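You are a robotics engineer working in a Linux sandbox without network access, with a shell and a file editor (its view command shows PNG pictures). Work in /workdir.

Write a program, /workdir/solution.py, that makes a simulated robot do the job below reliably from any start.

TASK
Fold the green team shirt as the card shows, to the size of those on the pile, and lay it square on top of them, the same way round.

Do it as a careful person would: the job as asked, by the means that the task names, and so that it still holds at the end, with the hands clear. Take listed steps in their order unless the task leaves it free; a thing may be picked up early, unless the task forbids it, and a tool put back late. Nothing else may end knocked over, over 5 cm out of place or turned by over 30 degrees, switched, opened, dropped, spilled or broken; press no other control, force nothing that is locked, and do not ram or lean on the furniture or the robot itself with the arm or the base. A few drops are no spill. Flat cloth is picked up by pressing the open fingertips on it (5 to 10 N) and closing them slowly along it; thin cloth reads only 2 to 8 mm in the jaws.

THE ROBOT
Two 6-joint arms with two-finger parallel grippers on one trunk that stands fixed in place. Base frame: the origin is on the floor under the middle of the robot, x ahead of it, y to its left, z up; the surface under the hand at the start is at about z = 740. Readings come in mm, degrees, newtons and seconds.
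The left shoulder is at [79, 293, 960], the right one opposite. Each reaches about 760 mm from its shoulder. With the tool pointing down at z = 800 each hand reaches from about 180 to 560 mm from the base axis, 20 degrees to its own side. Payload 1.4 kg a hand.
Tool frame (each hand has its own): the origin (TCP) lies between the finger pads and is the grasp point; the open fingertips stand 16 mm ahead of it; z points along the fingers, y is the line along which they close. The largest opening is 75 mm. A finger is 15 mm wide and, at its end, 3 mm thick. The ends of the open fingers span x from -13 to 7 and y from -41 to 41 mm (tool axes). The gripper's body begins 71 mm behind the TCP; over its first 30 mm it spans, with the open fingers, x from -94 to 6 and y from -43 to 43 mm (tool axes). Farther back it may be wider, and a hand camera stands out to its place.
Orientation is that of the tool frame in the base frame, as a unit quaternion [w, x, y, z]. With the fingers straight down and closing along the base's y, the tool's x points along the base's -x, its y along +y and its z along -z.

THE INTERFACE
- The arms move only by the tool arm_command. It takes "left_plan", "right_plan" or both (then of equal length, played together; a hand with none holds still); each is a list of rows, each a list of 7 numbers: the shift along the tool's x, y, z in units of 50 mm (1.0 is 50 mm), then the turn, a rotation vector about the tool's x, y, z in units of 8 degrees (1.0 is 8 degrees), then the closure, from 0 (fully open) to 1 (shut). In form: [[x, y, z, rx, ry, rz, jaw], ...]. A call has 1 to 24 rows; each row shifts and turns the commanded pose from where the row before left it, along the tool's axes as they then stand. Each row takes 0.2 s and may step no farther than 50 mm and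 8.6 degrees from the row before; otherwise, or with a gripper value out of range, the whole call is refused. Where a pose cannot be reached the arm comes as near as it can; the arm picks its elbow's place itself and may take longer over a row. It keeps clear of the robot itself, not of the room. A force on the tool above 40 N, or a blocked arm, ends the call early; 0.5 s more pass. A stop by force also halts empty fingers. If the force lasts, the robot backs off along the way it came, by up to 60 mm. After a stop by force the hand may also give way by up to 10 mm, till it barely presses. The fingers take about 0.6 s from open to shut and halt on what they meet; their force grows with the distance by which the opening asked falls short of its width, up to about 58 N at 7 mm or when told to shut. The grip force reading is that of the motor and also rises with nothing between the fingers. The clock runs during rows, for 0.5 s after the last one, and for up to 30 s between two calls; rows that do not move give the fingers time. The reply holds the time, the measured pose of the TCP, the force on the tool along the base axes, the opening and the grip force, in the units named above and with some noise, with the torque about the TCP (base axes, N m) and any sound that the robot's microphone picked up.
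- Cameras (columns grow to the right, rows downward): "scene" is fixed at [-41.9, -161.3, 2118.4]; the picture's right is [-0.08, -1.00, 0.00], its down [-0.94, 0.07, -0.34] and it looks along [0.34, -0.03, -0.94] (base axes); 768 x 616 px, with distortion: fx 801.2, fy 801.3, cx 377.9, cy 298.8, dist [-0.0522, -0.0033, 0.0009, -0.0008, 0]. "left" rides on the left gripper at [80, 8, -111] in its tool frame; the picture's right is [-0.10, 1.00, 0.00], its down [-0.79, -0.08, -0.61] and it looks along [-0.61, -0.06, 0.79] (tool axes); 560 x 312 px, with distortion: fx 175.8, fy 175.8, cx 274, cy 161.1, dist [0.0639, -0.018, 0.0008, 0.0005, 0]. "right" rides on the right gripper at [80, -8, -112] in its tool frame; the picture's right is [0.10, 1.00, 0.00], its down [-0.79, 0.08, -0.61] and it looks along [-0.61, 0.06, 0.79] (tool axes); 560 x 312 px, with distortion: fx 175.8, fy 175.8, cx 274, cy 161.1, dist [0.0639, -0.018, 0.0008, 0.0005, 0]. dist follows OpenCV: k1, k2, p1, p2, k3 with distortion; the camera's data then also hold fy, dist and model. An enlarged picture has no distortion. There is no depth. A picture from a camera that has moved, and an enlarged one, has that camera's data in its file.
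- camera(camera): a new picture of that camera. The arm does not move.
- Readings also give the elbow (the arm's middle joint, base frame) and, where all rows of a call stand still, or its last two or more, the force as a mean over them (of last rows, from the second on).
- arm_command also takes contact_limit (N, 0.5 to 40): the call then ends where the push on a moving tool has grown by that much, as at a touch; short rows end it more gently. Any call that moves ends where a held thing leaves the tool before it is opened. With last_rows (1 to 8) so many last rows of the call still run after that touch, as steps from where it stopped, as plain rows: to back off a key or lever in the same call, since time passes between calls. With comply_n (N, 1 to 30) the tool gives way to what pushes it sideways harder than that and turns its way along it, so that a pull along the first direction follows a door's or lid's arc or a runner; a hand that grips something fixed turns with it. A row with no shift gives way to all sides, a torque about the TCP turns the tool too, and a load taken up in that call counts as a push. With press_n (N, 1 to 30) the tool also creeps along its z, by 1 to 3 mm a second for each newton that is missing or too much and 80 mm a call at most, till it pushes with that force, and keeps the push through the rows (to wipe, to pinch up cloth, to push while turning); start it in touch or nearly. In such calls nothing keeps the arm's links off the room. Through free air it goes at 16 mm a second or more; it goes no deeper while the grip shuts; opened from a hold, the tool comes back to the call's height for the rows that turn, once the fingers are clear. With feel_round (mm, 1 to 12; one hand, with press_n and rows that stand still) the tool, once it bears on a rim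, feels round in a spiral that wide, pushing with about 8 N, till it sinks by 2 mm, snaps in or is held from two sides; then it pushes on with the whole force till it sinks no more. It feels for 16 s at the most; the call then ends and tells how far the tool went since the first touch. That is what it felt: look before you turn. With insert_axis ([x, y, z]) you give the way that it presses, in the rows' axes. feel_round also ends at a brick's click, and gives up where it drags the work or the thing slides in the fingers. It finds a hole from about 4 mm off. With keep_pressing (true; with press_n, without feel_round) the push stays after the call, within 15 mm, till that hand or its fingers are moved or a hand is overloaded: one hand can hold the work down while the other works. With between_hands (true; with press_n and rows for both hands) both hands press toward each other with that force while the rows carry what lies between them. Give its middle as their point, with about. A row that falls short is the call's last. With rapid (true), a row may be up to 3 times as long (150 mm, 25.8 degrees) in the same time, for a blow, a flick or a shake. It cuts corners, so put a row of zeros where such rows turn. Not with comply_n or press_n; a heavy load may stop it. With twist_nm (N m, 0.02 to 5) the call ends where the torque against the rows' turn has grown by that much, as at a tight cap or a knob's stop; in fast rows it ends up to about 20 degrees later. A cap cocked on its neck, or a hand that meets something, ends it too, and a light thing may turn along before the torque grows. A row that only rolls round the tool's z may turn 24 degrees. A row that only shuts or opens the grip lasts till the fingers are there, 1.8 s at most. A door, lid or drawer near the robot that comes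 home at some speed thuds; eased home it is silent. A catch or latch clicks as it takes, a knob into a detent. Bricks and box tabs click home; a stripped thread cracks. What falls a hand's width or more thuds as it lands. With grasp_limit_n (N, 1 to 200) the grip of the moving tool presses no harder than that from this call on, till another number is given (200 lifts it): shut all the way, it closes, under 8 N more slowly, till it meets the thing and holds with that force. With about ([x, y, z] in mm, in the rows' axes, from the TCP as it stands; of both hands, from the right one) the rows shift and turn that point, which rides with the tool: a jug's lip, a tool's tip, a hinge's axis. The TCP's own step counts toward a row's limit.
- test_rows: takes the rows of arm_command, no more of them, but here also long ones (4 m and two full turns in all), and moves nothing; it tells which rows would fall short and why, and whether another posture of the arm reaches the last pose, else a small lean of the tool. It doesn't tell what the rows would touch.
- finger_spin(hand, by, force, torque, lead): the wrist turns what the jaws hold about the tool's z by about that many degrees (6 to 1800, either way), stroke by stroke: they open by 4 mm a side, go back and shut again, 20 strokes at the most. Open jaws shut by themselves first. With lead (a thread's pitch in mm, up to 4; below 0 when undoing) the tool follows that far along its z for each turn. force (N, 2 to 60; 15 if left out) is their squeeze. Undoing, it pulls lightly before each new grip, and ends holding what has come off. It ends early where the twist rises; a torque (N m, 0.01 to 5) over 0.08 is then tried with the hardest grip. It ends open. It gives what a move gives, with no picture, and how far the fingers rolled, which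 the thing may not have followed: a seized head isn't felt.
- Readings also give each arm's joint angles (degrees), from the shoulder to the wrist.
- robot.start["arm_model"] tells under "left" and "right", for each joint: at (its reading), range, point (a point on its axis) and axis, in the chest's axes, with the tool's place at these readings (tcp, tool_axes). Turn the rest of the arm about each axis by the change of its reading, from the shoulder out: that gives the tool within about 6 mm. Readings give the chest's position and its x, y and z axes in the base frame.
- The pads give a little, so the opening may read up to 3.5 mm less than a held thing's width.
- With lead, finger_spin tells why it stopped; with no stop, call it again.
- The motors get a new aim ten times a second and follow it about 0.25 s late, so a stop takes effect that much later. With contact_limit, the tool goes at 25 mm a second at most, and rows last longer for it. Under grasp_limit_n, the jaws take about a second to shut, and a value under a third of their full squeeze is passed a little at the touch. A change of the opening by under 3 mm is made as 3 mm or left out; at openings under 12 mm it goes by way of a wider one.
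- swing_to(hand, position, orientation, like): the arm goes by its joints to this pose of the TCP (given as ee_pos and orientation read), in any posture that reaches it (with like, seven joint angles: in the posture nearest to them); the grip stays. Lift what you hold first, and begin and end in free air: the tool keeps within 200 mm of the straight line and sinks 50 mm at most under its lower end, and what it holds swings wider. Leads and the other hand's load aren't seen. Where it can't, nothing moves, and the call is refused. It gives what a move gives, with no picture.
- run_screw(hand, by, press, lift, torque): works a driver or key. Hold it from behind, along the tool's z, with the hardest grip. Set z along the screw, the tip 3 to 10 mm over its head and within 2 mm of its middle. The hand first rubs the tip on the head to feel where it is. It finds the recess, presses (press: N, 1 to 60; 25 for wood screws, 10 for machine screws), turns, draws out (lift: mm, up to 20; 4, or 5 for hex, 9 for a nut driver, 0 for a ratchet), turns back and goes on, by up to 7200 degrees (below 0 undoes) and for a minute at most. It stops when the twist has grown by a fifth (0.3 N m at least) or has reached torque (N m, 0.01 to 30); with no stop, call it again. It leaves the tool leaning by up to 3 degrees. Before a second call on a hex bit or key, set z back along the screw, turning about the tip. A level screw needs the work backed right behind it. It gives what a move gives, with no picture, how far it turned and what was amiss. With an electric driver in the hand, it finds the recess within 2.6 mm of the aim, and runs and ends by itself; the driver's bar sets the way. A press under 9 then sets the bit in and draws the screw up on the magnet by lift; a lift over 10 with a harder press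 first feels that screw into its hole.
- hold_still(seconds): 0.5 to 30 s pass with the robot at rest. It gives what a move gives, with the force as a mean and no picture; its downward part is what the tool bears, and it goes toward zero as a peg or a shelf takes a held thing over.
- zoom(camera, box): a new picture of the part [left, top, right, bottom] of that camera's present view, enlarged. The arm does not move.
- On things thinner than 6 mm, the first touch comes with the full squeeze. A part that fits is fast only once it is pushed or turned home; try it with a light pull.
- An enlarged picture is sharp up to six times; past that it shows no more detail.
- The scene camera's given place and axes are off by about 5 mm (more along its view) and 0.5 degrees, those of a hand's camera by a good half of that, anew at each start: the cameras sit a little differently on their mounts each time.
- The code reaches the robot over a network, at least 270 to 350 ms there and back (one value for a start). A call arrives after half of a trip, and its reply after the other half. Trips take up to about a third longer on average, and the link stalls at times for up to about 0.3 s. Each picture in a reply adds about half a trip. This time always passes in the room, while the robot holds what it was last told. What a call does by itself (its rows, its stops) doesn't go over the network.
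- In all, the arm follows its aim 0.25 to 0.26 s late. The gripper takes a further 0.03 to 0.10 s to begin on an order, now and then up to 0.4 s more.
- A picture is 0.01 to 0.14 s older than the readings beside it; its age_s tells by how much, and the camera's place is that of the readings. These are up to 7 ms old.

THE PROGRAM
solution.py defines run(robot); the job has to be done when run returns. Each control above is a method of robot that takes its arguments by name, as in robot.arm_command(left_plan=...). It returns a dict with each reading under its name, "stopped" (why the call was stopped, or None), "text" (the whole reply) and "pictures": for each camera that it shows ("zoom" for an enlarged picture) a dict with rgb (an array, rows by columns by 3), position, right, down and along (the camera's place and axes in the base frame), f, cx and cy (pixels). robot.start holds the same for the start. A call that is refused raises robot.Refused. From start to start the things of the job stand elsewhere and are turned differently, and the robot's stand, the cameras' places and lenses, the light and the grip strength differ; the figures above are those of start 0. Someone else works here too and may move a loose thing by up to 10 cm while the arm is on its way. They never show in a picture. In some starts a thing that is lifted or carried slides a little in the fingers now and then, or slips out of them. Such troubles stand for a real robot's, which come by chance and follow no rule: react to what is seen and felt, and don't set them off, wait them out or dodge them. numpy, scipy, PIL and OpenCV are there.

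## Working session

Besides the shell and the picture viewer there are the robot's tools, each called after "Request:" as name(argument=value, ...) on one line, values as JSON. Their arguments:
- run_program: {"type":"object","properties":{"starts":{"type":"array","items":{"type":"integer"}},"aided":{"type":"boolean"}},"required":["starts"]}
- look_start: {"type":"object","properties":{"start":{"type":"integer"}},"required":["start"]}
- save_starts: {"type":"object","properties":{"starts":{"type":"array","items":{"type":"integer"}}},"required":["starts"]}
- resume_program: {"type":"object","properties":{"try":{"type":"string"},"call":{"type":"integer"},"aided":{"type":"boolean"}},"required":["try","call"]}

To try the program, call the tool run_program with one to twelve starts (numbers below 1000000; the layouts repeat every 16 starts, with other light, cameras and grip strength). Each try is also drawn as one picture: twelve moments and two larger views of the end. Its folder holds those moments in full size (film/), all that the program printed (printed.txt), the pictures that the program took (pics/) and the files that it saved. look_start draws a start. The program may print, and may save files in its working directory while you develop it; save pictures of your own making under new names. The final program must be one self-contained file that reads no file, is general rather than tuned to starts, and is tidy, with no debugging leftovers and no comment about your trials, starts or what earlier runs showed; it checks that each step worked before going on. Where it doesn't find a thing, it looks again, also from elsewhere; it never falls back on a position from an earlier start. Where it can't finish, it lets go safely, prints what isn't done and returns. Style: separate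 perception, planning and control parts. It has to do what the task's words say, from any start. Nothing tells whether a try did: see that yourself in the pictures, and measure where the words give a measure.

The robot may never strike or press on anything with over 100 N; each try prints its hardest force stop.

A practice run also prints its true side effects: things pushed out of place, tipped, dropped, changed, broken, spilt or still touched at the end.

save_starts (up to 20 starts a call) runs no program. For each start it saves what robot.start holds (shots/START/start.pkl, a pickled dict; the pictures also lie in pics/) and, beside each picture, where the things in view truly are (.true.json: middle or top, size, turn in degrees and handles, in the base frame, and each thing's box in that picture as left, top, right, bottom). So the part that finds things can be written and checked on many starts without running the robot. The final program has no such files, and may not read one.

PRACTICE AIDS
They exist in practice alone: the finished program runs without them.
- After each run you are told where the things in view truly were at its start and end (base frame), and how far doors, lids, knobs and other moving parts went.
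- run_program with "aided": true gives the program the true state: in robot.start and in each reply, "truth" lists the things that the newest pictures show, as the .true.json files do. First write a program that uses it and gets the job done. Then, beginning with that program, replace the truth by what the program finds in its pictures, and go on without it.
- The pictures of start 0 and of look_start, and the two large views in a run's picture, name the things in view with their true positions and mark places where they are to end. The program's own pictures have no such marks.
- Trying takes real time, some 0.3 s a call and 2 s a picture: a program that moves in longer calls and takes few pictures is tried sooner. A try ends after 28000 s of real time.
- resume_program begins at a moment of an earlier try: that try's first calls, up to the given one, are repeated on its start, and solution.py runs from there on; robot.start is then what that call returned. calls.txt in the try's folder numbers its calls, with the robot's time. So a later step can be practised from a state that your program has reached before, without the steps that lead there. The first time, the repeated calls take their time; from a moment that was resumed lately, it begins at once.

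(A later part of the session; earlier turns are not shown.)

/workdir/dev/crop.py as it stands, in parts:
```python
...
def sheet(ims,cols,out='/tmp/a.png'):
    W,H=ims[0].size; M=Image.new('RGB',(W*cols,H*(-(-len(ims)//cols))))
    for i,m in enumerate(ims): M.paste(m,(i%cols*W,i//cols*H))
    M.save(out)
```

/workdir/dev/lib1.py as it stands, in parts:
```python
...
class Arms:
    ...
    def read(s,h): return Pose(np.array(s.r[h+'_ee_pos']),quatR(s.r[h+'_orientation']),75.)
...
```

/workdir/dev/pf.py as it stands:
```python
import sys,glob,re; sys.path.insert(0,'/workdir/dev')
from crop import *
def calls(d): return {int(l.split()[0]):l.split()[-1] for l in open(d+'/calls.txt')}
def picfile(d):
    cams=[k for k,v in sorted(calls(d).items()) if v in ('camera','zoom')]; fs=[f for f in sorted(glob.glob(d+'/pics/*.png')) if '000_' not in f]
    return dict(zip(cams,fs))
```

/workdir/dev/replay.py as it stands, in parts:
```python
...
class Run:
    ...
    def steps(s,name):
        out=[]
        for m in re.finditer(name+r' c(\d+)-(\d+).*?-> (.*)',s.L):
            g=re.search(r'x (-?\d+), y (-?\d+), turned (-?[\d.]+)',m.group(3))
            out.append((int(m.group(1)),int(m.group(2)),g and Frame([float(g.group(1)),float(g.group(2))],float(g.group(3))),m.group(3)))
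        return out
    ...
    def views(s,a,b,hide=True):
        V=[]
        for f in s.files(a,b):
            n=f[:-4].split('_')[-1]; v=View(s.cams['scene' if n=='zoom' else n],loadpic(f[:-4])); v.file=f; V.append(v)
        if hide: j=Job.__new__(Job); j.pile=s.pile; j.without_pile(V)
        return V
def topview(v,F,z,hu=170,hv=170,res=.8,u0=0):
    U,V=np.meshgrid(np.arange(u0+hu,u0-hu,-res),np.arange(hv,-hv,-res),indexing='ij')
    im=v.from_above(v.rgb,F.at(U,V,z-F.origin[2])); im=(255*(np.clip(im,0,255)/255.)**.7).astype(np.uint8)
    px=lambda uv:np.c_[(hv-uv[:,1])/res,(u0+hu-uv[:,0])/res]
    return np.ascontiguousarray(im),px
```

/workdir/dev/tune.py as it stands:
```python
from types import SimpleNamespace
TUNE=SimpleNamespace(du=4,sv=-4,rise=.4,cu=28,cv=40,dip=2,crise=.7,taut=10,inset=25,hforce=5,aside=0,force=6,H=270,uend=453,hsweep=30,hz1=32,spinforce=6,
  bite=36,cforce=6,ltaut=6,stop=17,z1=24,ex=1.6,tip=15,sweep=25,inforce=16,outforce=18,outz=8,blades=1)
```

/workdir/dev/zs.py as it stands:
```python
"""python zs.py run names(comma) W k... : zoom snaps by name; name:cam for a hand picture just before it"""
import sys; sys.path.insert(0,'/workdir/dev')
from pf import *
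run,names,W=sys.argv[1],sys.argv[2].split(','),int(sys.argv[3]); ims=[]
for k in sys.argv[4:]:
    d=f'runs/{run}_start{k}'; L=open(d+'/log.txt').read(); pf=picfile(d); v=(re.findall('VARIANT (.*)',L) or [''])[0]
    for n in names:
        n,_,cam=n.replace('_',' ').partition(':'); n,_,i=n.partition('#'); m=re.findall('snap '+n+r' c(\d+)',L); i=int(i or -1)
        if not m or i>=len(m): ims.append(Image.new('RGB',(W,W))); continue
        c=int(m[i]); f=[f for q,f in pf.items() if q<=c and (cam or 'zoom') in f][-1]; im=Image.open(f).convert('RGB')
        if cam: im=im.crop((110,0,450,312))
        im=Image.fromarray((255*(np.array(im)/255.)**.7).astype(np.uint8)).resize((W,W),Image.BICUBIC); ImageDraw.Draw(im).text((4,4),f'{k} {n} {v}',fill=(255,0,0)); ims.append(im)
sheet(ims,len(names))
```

View /tmp/strip.png

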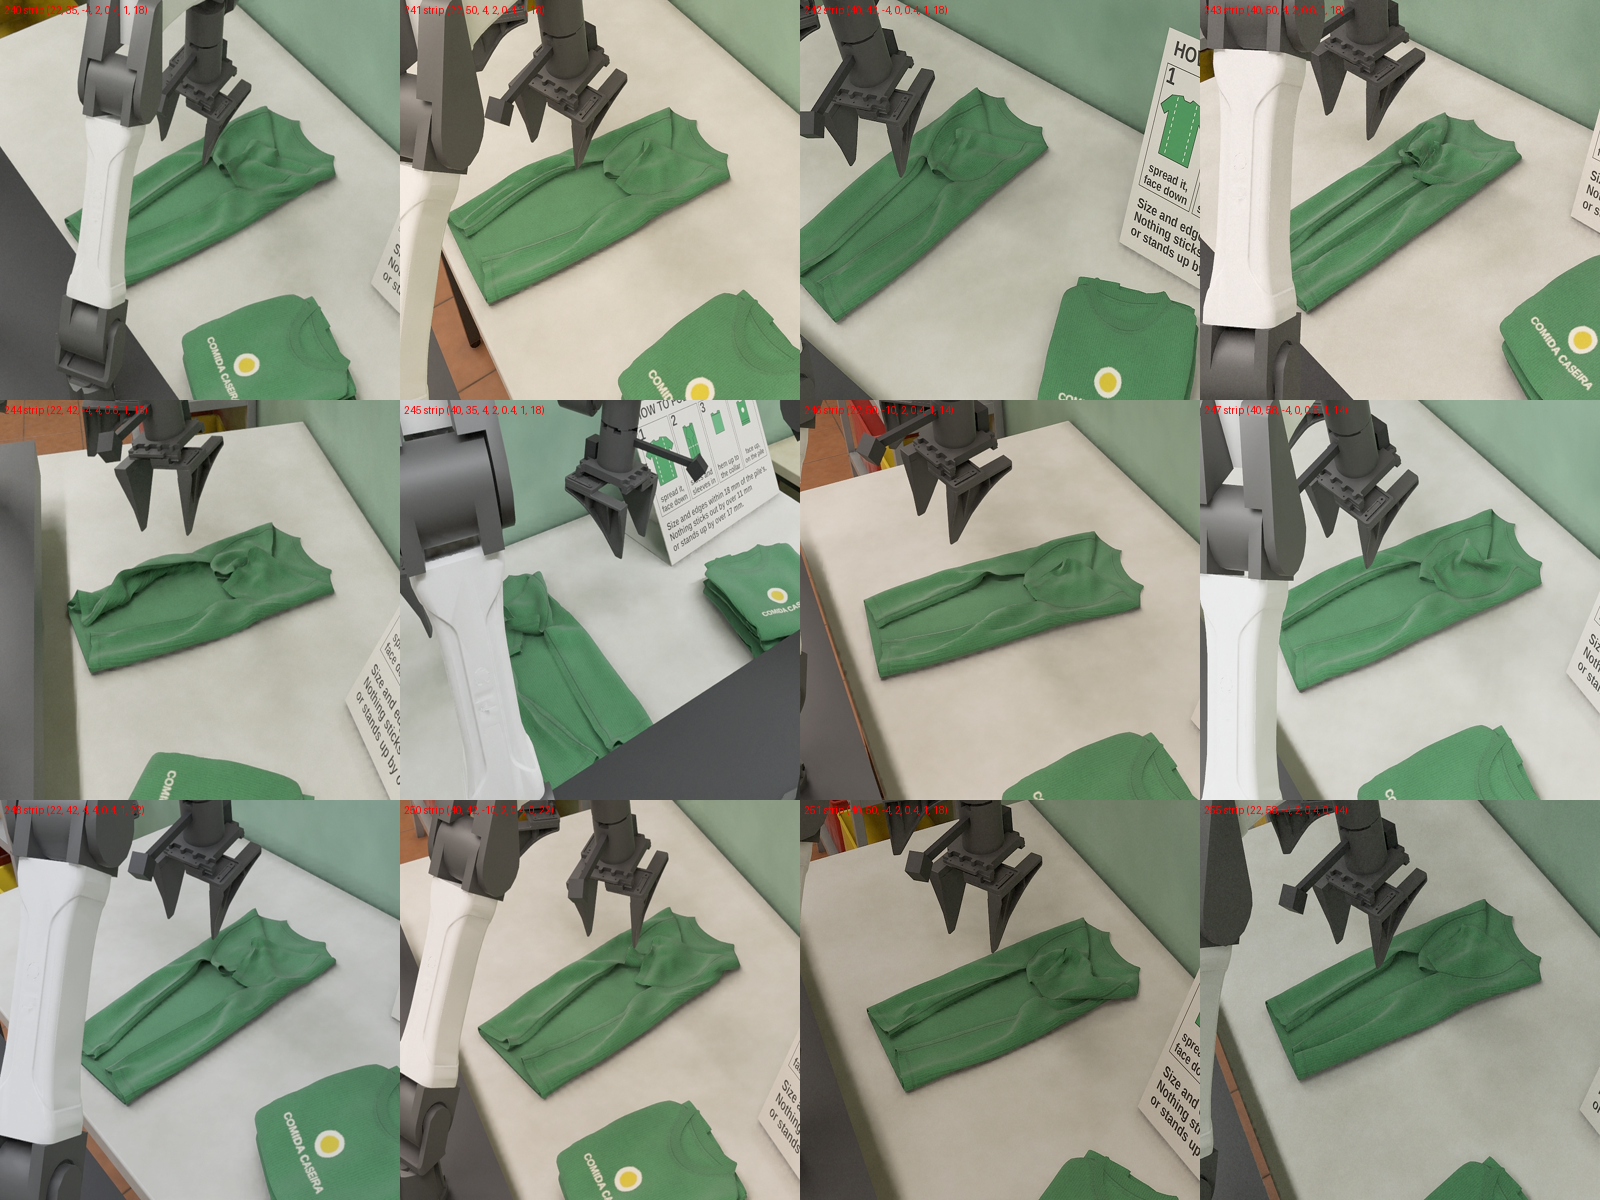

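View /tmp/hem.png

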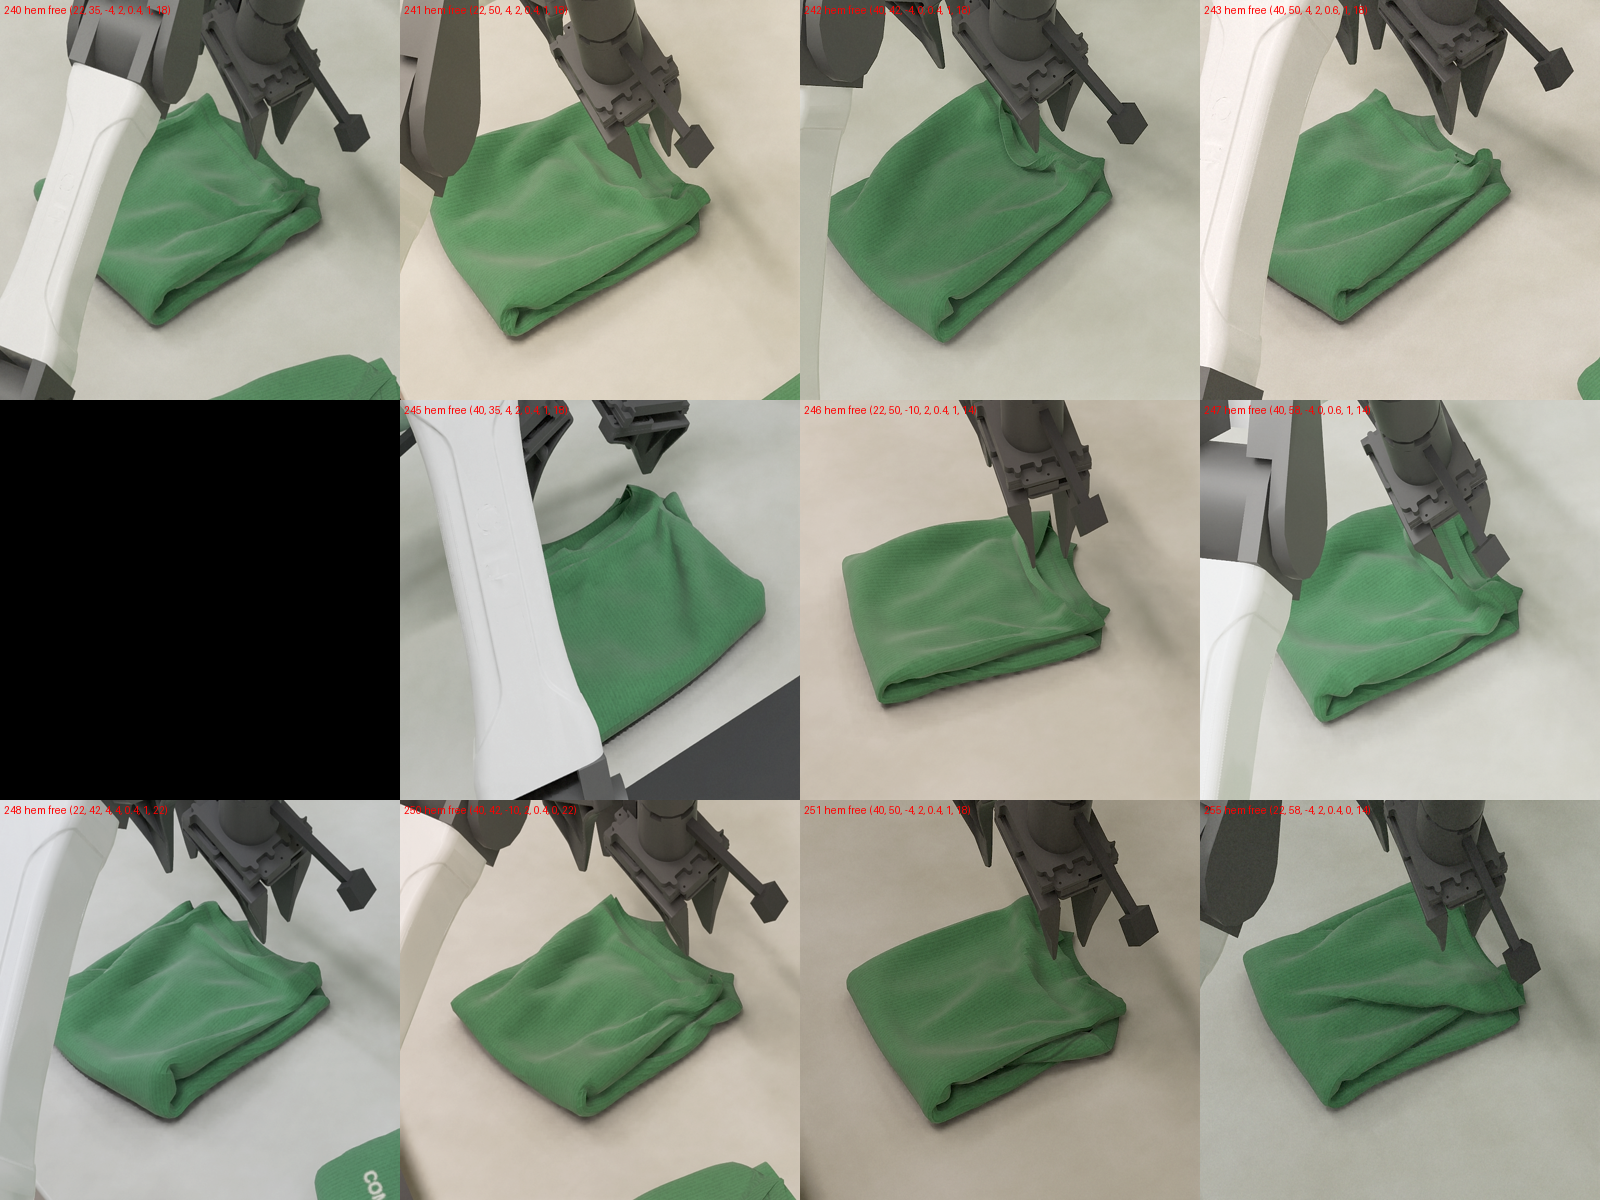

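```bash
cd /workdir && python dev/zs.py 018 hanging,hanging:left,carried,laid,end 300 240 241 242 247 255; for k in 240 241 242 247 255 246 250; do echo $k; grep -h 'snap \(pinched\|hanging\|carried\|laid\)' runs/018_start$k/log.txt | cut -c1-120 | sed 's/corners.*//'; done
```

```text
240
  snap pinched c120 own [[88,-24,3],[81,31,6],[4,-14,7],[7,30,16],[104,-13,2]] top 39 
  snap hanging c123 own [[-9,70,98],[-10,-55,111],[1,10,163],[-7,-19,156],[5,22,70]] top 328 
  snap carried c125 own [[155,79,-2],[147,-60,18],[154,8,68],[141,-6,51],[169,17,-23]] top 235 
  snap laid c127 own [[92,91,7],[77,-67,8],[34,10,13],[49,-3,5],[122,20,0]] top 52 
241
  snap pinched c126 own [[107,-53,6],[105,56,6],[-6,-28,11],[4,34,12],[104,-5,2]] top 33 
  snap hanging c129 own [[-22,100,80],[-11,-109,97],[-1,6,158],[-14,-23,159],[8,-5,71]] top 318 
  snap carried c131 own [[100,96,3],[140,-118,8],[152,-5,63],[140,-2,50],[154,-7,-18]] top 228 
  snap laid c133 own [[75,100,5],[81,-116,-25],[33,-1,10],[38,-4,7],[114,-1,-1]] top 49 
242
  snap pinched c128 own [[86,-33,5],[91,48,7],[-6,-48,5],[-8,41,13],[95,1,2]] top 40 
  snap hanging c131 own [[-14,106,101],[-15,-50,99],[18,40,167],[1,-20,157],[6,4,76]] top 326 
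  snap carried c133 own [[159,112,-7],[153,-61,7],[175,26,69],[155,6,40],[189,-6,-14]] top 235 
  snap laid c135 own [[96,129,-24],[85,-68,10],[45,23,14],[65,12,5],[125,-6,1]] top 54 
247
  snap pinched c124 own [[97,-52,7],[96,55,6],[-3,-50,7],[-4,36,12],[102,-1,2]] top 42 
  snap hanging c127 own [[-36,129,98],[-24,-76,93],[6,45,167],[-8,-26,162],[6,14,70]] top 322 
  snap carried c129 own [[116,102,-12],[114,-91,9],[155,18,65],[125,-27,60],[147,-3,-21]] top 237 
  snap laid c131 own [[94,120,-10],[80,-100,4],[38,23,10],[40,-21,4],[120,3,0]] top 59 
255
  snap pinched c131 own [[103,-52,2],[79,19,4],[-25,-23,9],[-2,46,14],[85,-14,2]] top 35 
  snap hanging c134 own [[-33,130,78],[0,-39,95],[18,26,165],[9,11,106],[21,12,70]] top 322 
  snap carried c136 own [[70,108,-12],[156,-58,5],[169,-1,63],[136,69,-17],[192,-29,-24]] top 232 
  snap laid c138 own [[51,102,-16],[101,-72,8],[54,4,8],[132,77,-3],[142,-17,-4]] top 49 
246
  snap pinched c127 own [[95,-46,6],[91,40,6],[11,-25,8],[-3,27,15],[100,-2,2]] top 36 
  snap hanging c130 own [[-12,93,95],[-13,-55,100],[10,17,152],[-6,-15,163],[4,13,74]] top 325 
  snap carried c132 own [[150,88,-14],[141,-70,7],[149,6,56],[135,-23,58],[159,-10,-24]] top 234 
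  snap laid c134 own [[94,107,3],[81,-71,5],[44,10,13],[34,-16,4],[120,4,1]] top 51 
250
  snap pinched c124 own [[89,-27,4],[81,39,7],[12,-19,9],[3,35,10],[100,-1,2]] top 37 
  snap hanging c127 own [[-3,65,96],[-10,-43,99],[7,28,144],[-5,-19,150],[13,22,63]] top 322 
  snap carried c129 own [[151,62,-11],[137,-62,10],[149,11,49],[130,-9,41],[150,5,-27]] top 232 
  snap laid c131 own [[101,75,6],[85,-70,6],[57,20,12],[59,-1,5],[130,16,-8]] top 46 
```

View /tmp/a.png

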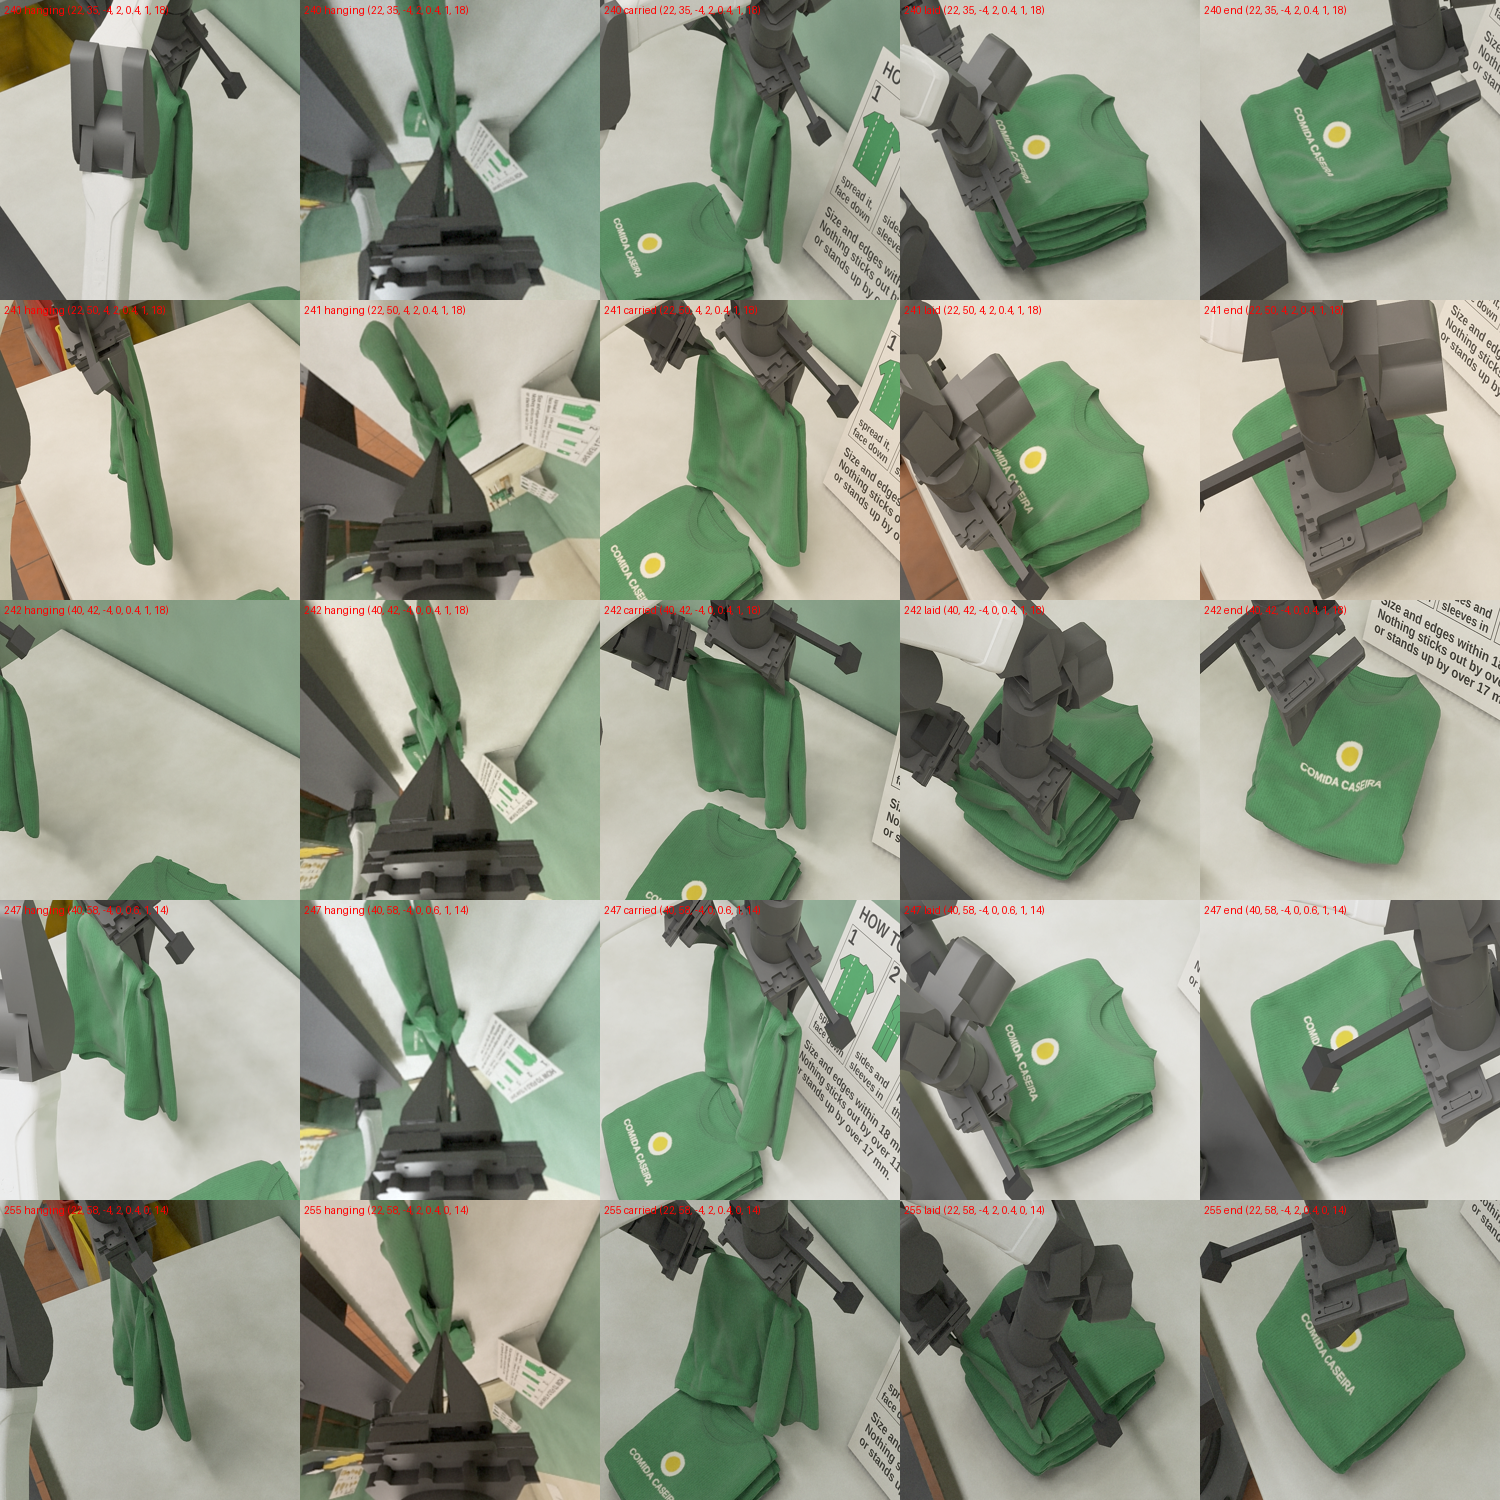

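```bash
cd /workdir && for k in 244 255 246; do echo == $k; sed -n '/cover/,/^take_edge/p' runs/018_start$k/log.txt | grep 'true own\|n=14 \|n=20 \|n=26 \|find_strip' | head -16 | cut -c1-175 | sed 's/t=[0-9.]* rt=[0-9]* //'; done; grep -h 'n=14 ' runs/018_start244/log.txt | tail -2
```

```text
== 244
    true own [[9,-183,2],[14,182,3],[401,269,3],[394,-281,3],[495,-7,2]] top 7
  c35 left n=14 room=10 at=[203. 172. 761.] [-18. -37.  -3.] err=[-13.8  11.1  22.3] F=[0.9, 2.6, 8.1] op=2.3
  c36 left n=20 room=9 at=[241.  17. 817.] [ 43. -12.  20.] err=[ 0.9  2.2 -3.2] F=[0.9, -0.7, -2.3] op=29.9
    true own [[8,-182,2],[26,17,9],[341,254,2],[398,-274,2],[485,3,2]] top 38
  c43 right n=14 room=15 at=[ 256. -143.  760.] [ 12. -12.   3.] err=[-5.3 -4.4 12.7] F=[-0.1, -2.5, 9.5] op=2.1
  c44 right n=20 room=7 at=[223.  14. 815.] [ 12. -18. -12.] err=[ 0.7 -2.  -3.7] F=[3.6, 3.8, -1.6] op=29.6
    true own [[35,-6,12],[38,45,10],[374,259,2],[352,-253,2],[493,-5,2]] top 38
  c55 left n=14 room=44 at=[454. 294. 756.] [50.  7. -2.] err=[ 5.5  2.4 13.5] F=[-3.7, 1.2, 6.7] op=2.2
  c57 left n=26 room=11 at=[519.  43. 819.] [-14.  24.  12.] err=[ 0.5  1.7 -3.7] F=[10.5, -7.8, -0.9] op=30.3
    true own [[38,-5,12],[43,40,8],[384,-20,19],[354,-254,2],[494,-5,2]] top 43
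  c64 right n=14 room=9 at=[ 569. -130.  760.] [-21.  16.   3.] err=[14.5  0.6 28.9] F=[-3.3, -1.6, 7.6] op=2.7
  c66 right n=26 room=5 at=[486. 110. 820.] [ 42.  40. -12.] err=[ 0.1  0.9 -2.9] F=[6.5, 6.2, -1.4] op=29.8
find_strip c70-78 cpu 0.2 -> x 202, y -7, turned 15.1 size [168.5 222.3 220.3] doubt 1.6 support [111 150   0   0   0   0   0   0   0   0 134 208  71]
    true own [[31,-13,12],[29,31,8],[370,-19,8],[377,26,33],[479,-4,2]] top 44 corners [[20,90,10],[7,-81,13],[462,-117,6],[465,110,7],[479,-4,2]] top 44
  c85 left n=14 room=-2 at=[214.  60. 761.] [-76.  33. -26.] err=[ -3.  -16.1  14.1] F=[-1.9, 0.0, 8.0] op=0.0
  c85 right n=14 room=7 at=[245. -56. 760.] [105.  33.   0.] err=[ 3.  13.7 12.1] F=[-1.5, -1.1, 8.2] op=3.2
== 255
    true own [[20,-175,2],[21,185,2],[405,277,1],[402,-269,1],[504,4,2]] top 7
  c42 left n=14 room=13 at=[274. 183. 756.] [-1. -5. -1.] err=[0.7 1.1 6.5] F=[-0.8, 1.8, 6.2] op=2.3
  c43 left n=20 room=13 at=[273.  39. 817.] [-1. -6. 20.] err=[ 0.9  2.  -2.9] F=[-3.3, 6.0, -0.5] op=30.4
    true own [[18,-181,2],[32,39,21],[366,256,2],[405,-274,2],[500,2,2]] top 28
  c50 right n=14 room=6 at=[ 265. -133.  758.] [-0. -6.  1.] err=[0.7 1.  9.5] F=[-0.7, -2.8, 8.2] op=2.0
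  c51 right n=20 room=7 at=[268.  12. 816.] [ -0.  -6. -20.] err=[-0.5 -1.5 -3.8] F=[0.3, -1.4, -0.8] op=30.4
    true own [[42,-71,20],[41,15,21],[363,254,2],[389,-262,2],[504,2,2]] top 29
  c62 left n=14 room=19 at=[579. 244. 753.] [33. 14. -0.] err=[11.3  3.5 21.5] F=[-1.2, 1.4, 6.2] op=2.6
  c64 left n=26 room=8 at=[550.  -7. 821.] [-40.  31.  20.] err=[-0.6  1.6 -3.1] F=[8.8, -6.6, -1.6] op=30.4
    true own [[39,-51,20],[44,28,12],[389,-16,16],[378,-261,2],[500,-1,2]] top 27
  c71 right n=14 room=10 at=[ 568. -200.  755.] [-35.   7.   1.] err=[11.  -1.8 22.6] F=[-4.9, -2.3, 5.3] op=2.6
  c73 right n=26 room=4 at=[558.  63. 825.] [ 24.  48. -20.] err=[ 3.  -0.5  1.5] F=[8.6, 8.4, -1.4] op=30.0
find_strip c77-85 cpu 0.2 -> x 247, y 43, turned -1.5 size [167.2 203.2 207.7] doubt 1.6 support [192 137   0   0   0   0   0   0   0   1 135 195 108]
    true own [[31,-32,16],[33,19,12],[378,-24,9],[406,44,19],[488,-16,2]] top 30 corners [[20,-84,5],[474,-121,5],[477,99,5],[17,85,8],[488,-16,2]] top 30
  c91 left n=14 room=31 at=[272. 106. 757.] [-92.  27.  -2.] err=[ 2.6 -7.6  8.4] F=[-3.1, 0.7, 8.1] op=6.6
  c91 right n=14 room=37 at=[271. -19. 760.] [89. 28.  2.] err=[ 5.2 16.  15.3] F=[-3.3, -1.8, 7.7] op=6.3
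== 246
    true own [[5,-176,2],[8,185,2],[392,275,1],[390,-271,1],[489,2,2]] top 7
  c42 left n=14 room=16 at=[271. 215. 758.] [ -7. -12.  -2.] err=[-3.8  1.5  8.3] F=[-0.9, 1.4, 6.4] op=2.1
  c43 left n=20 room=12 at=[254.  66. 816.] [ -6. -12.  12.] err=[ 0.5  2.6 -2.7] F=[-3.1, 3.7, -1.6] op=29.8
    true own [[5,-180,2],[17,43,27],[354,256,2],[392,-273,2],[487,2,2]] top 28
  c50 right n=14 room=5 at=[ 235. -104.  760.] [ -6. -18.   2.] err=[-7.7 -0.8 14.1] F=[-0.1, -2.3, 7.2] op=2.1
  c51 right n=20 room=7 at=[248.  44. 815.] [ -6. -12. -12.] err=[ 0.5 -2.8 -4. ] F=[-2.0, -2.6, -1.8] op=30.0
    true own [[25,-43,14],[24,37,27],[359,256,2],[362,-260,2],[489,-1,2]] top 28
  c62 left n=14 room=10 at=[577. 245. 756.] [33.  8. -1.] err=[ 9.6  4.3 22.8] F=[-0.1, 1.4, 5.2] op=2.7
  c64 left n=26 room=6 at=[533. -21. 820.] [-32.  31.  20.] err=[-0.7  0.1 -4.2] F=[7.5, -6.9, -0.6] op=29.6
    true own [[26,-40,14],[28,21,10],[394,-27,12],[364,-260,2],[488,-1,2]] top 27
  c71 right n=14 room=22 at=[ 532. -197.  757.] [-39.   8.   1.] err=[ 5.9 -1.1 21.2] F=[-2.5, -1.1, 6.3] op=2.3
  c73 right n=26 room=11 at=[543.  66. 818.] [ 24.  48. -12.] err=[ 1.1  2.  -3.5] F=[8.9, 7.7, -1.7] op=30.6
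find_strip c77-85 cpu 0.2 -> x 227, y 56, turned -5.3 size [200.1 215.2 212.8] doubt 1.7 support [186 145   0   0   1   0   0   0   0   1 128 197 122]
    true own [[20,-28,10],[19,27,10],[383,-29,11],[374,22,29],[476,-11,2]] top 34 corners [[5,-97,8],[456,-120,10],[463,109,13],[7,102,5],[476,-11,2]] top 34
  c88 left n=14 room=11 at=[260. 128. 759.] [-95.  19.  -1.] err=[ 2.7 -7.4  7.4] F=[-1.2, -0.3, 7.8] op=4.0
  c88 right n=14 room=12 at=[250. -18. 761.] [85. 20.  0.] err=[ 3.4 11.3 12.7] F=[-2.8, -0.3, 7.0] op=4.6
  c85 t=135.8 rt=644 left n=14 room=-2 at=[214.  60. 761.] [-76.  33. -26.] err=[ -3.  -16.1  14.1] F=[-1.9, 0.0, 8.0] op=0.0
  c85 t=135.8 rt=644 right n=14 room=7 at=[245. -56. 760.] [105.  33.   0.] err=[ 3.  13.7 12.1] F=[-1.5, -1.1, 8.2] op=3.2
```

```bash
cd /workdir && cat > /tmp/t.py <<'E'
exec(open('/workdir/dev/replay.py').read())
ims=[]
for k in (244,255,246,243):
    r=Run(f'runs/018_start{k}'); st=r.steps('flip'); F=(r.steps('find_spread') or r.steps('survey'))[-1][2]
    for s in st[:4]:
        V=r.views(s[1],s[1]+4,hide=False)
        tl,_=topview(V[0],F,748,hu=260,hv=240,res=1.25,u0=230); tr,_=topview(V[1],F,748,hu=260,hv=240,res=1.25,u0=230)
        im=np.where((np.arange(tl.shape[1])<tl.shape[1]//2)[None,:,None],tl,tr)
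        im=Image.fromarray(im); ImageDraw.Draw(im).text((4,4),str(k)+re.findall('VARIANT (.*)',r.L)[0],fill=(255,0,0)); ims.append(im)
sheet(ims,4)
E
python /tmp/t.py
```

```text
(no output)
```

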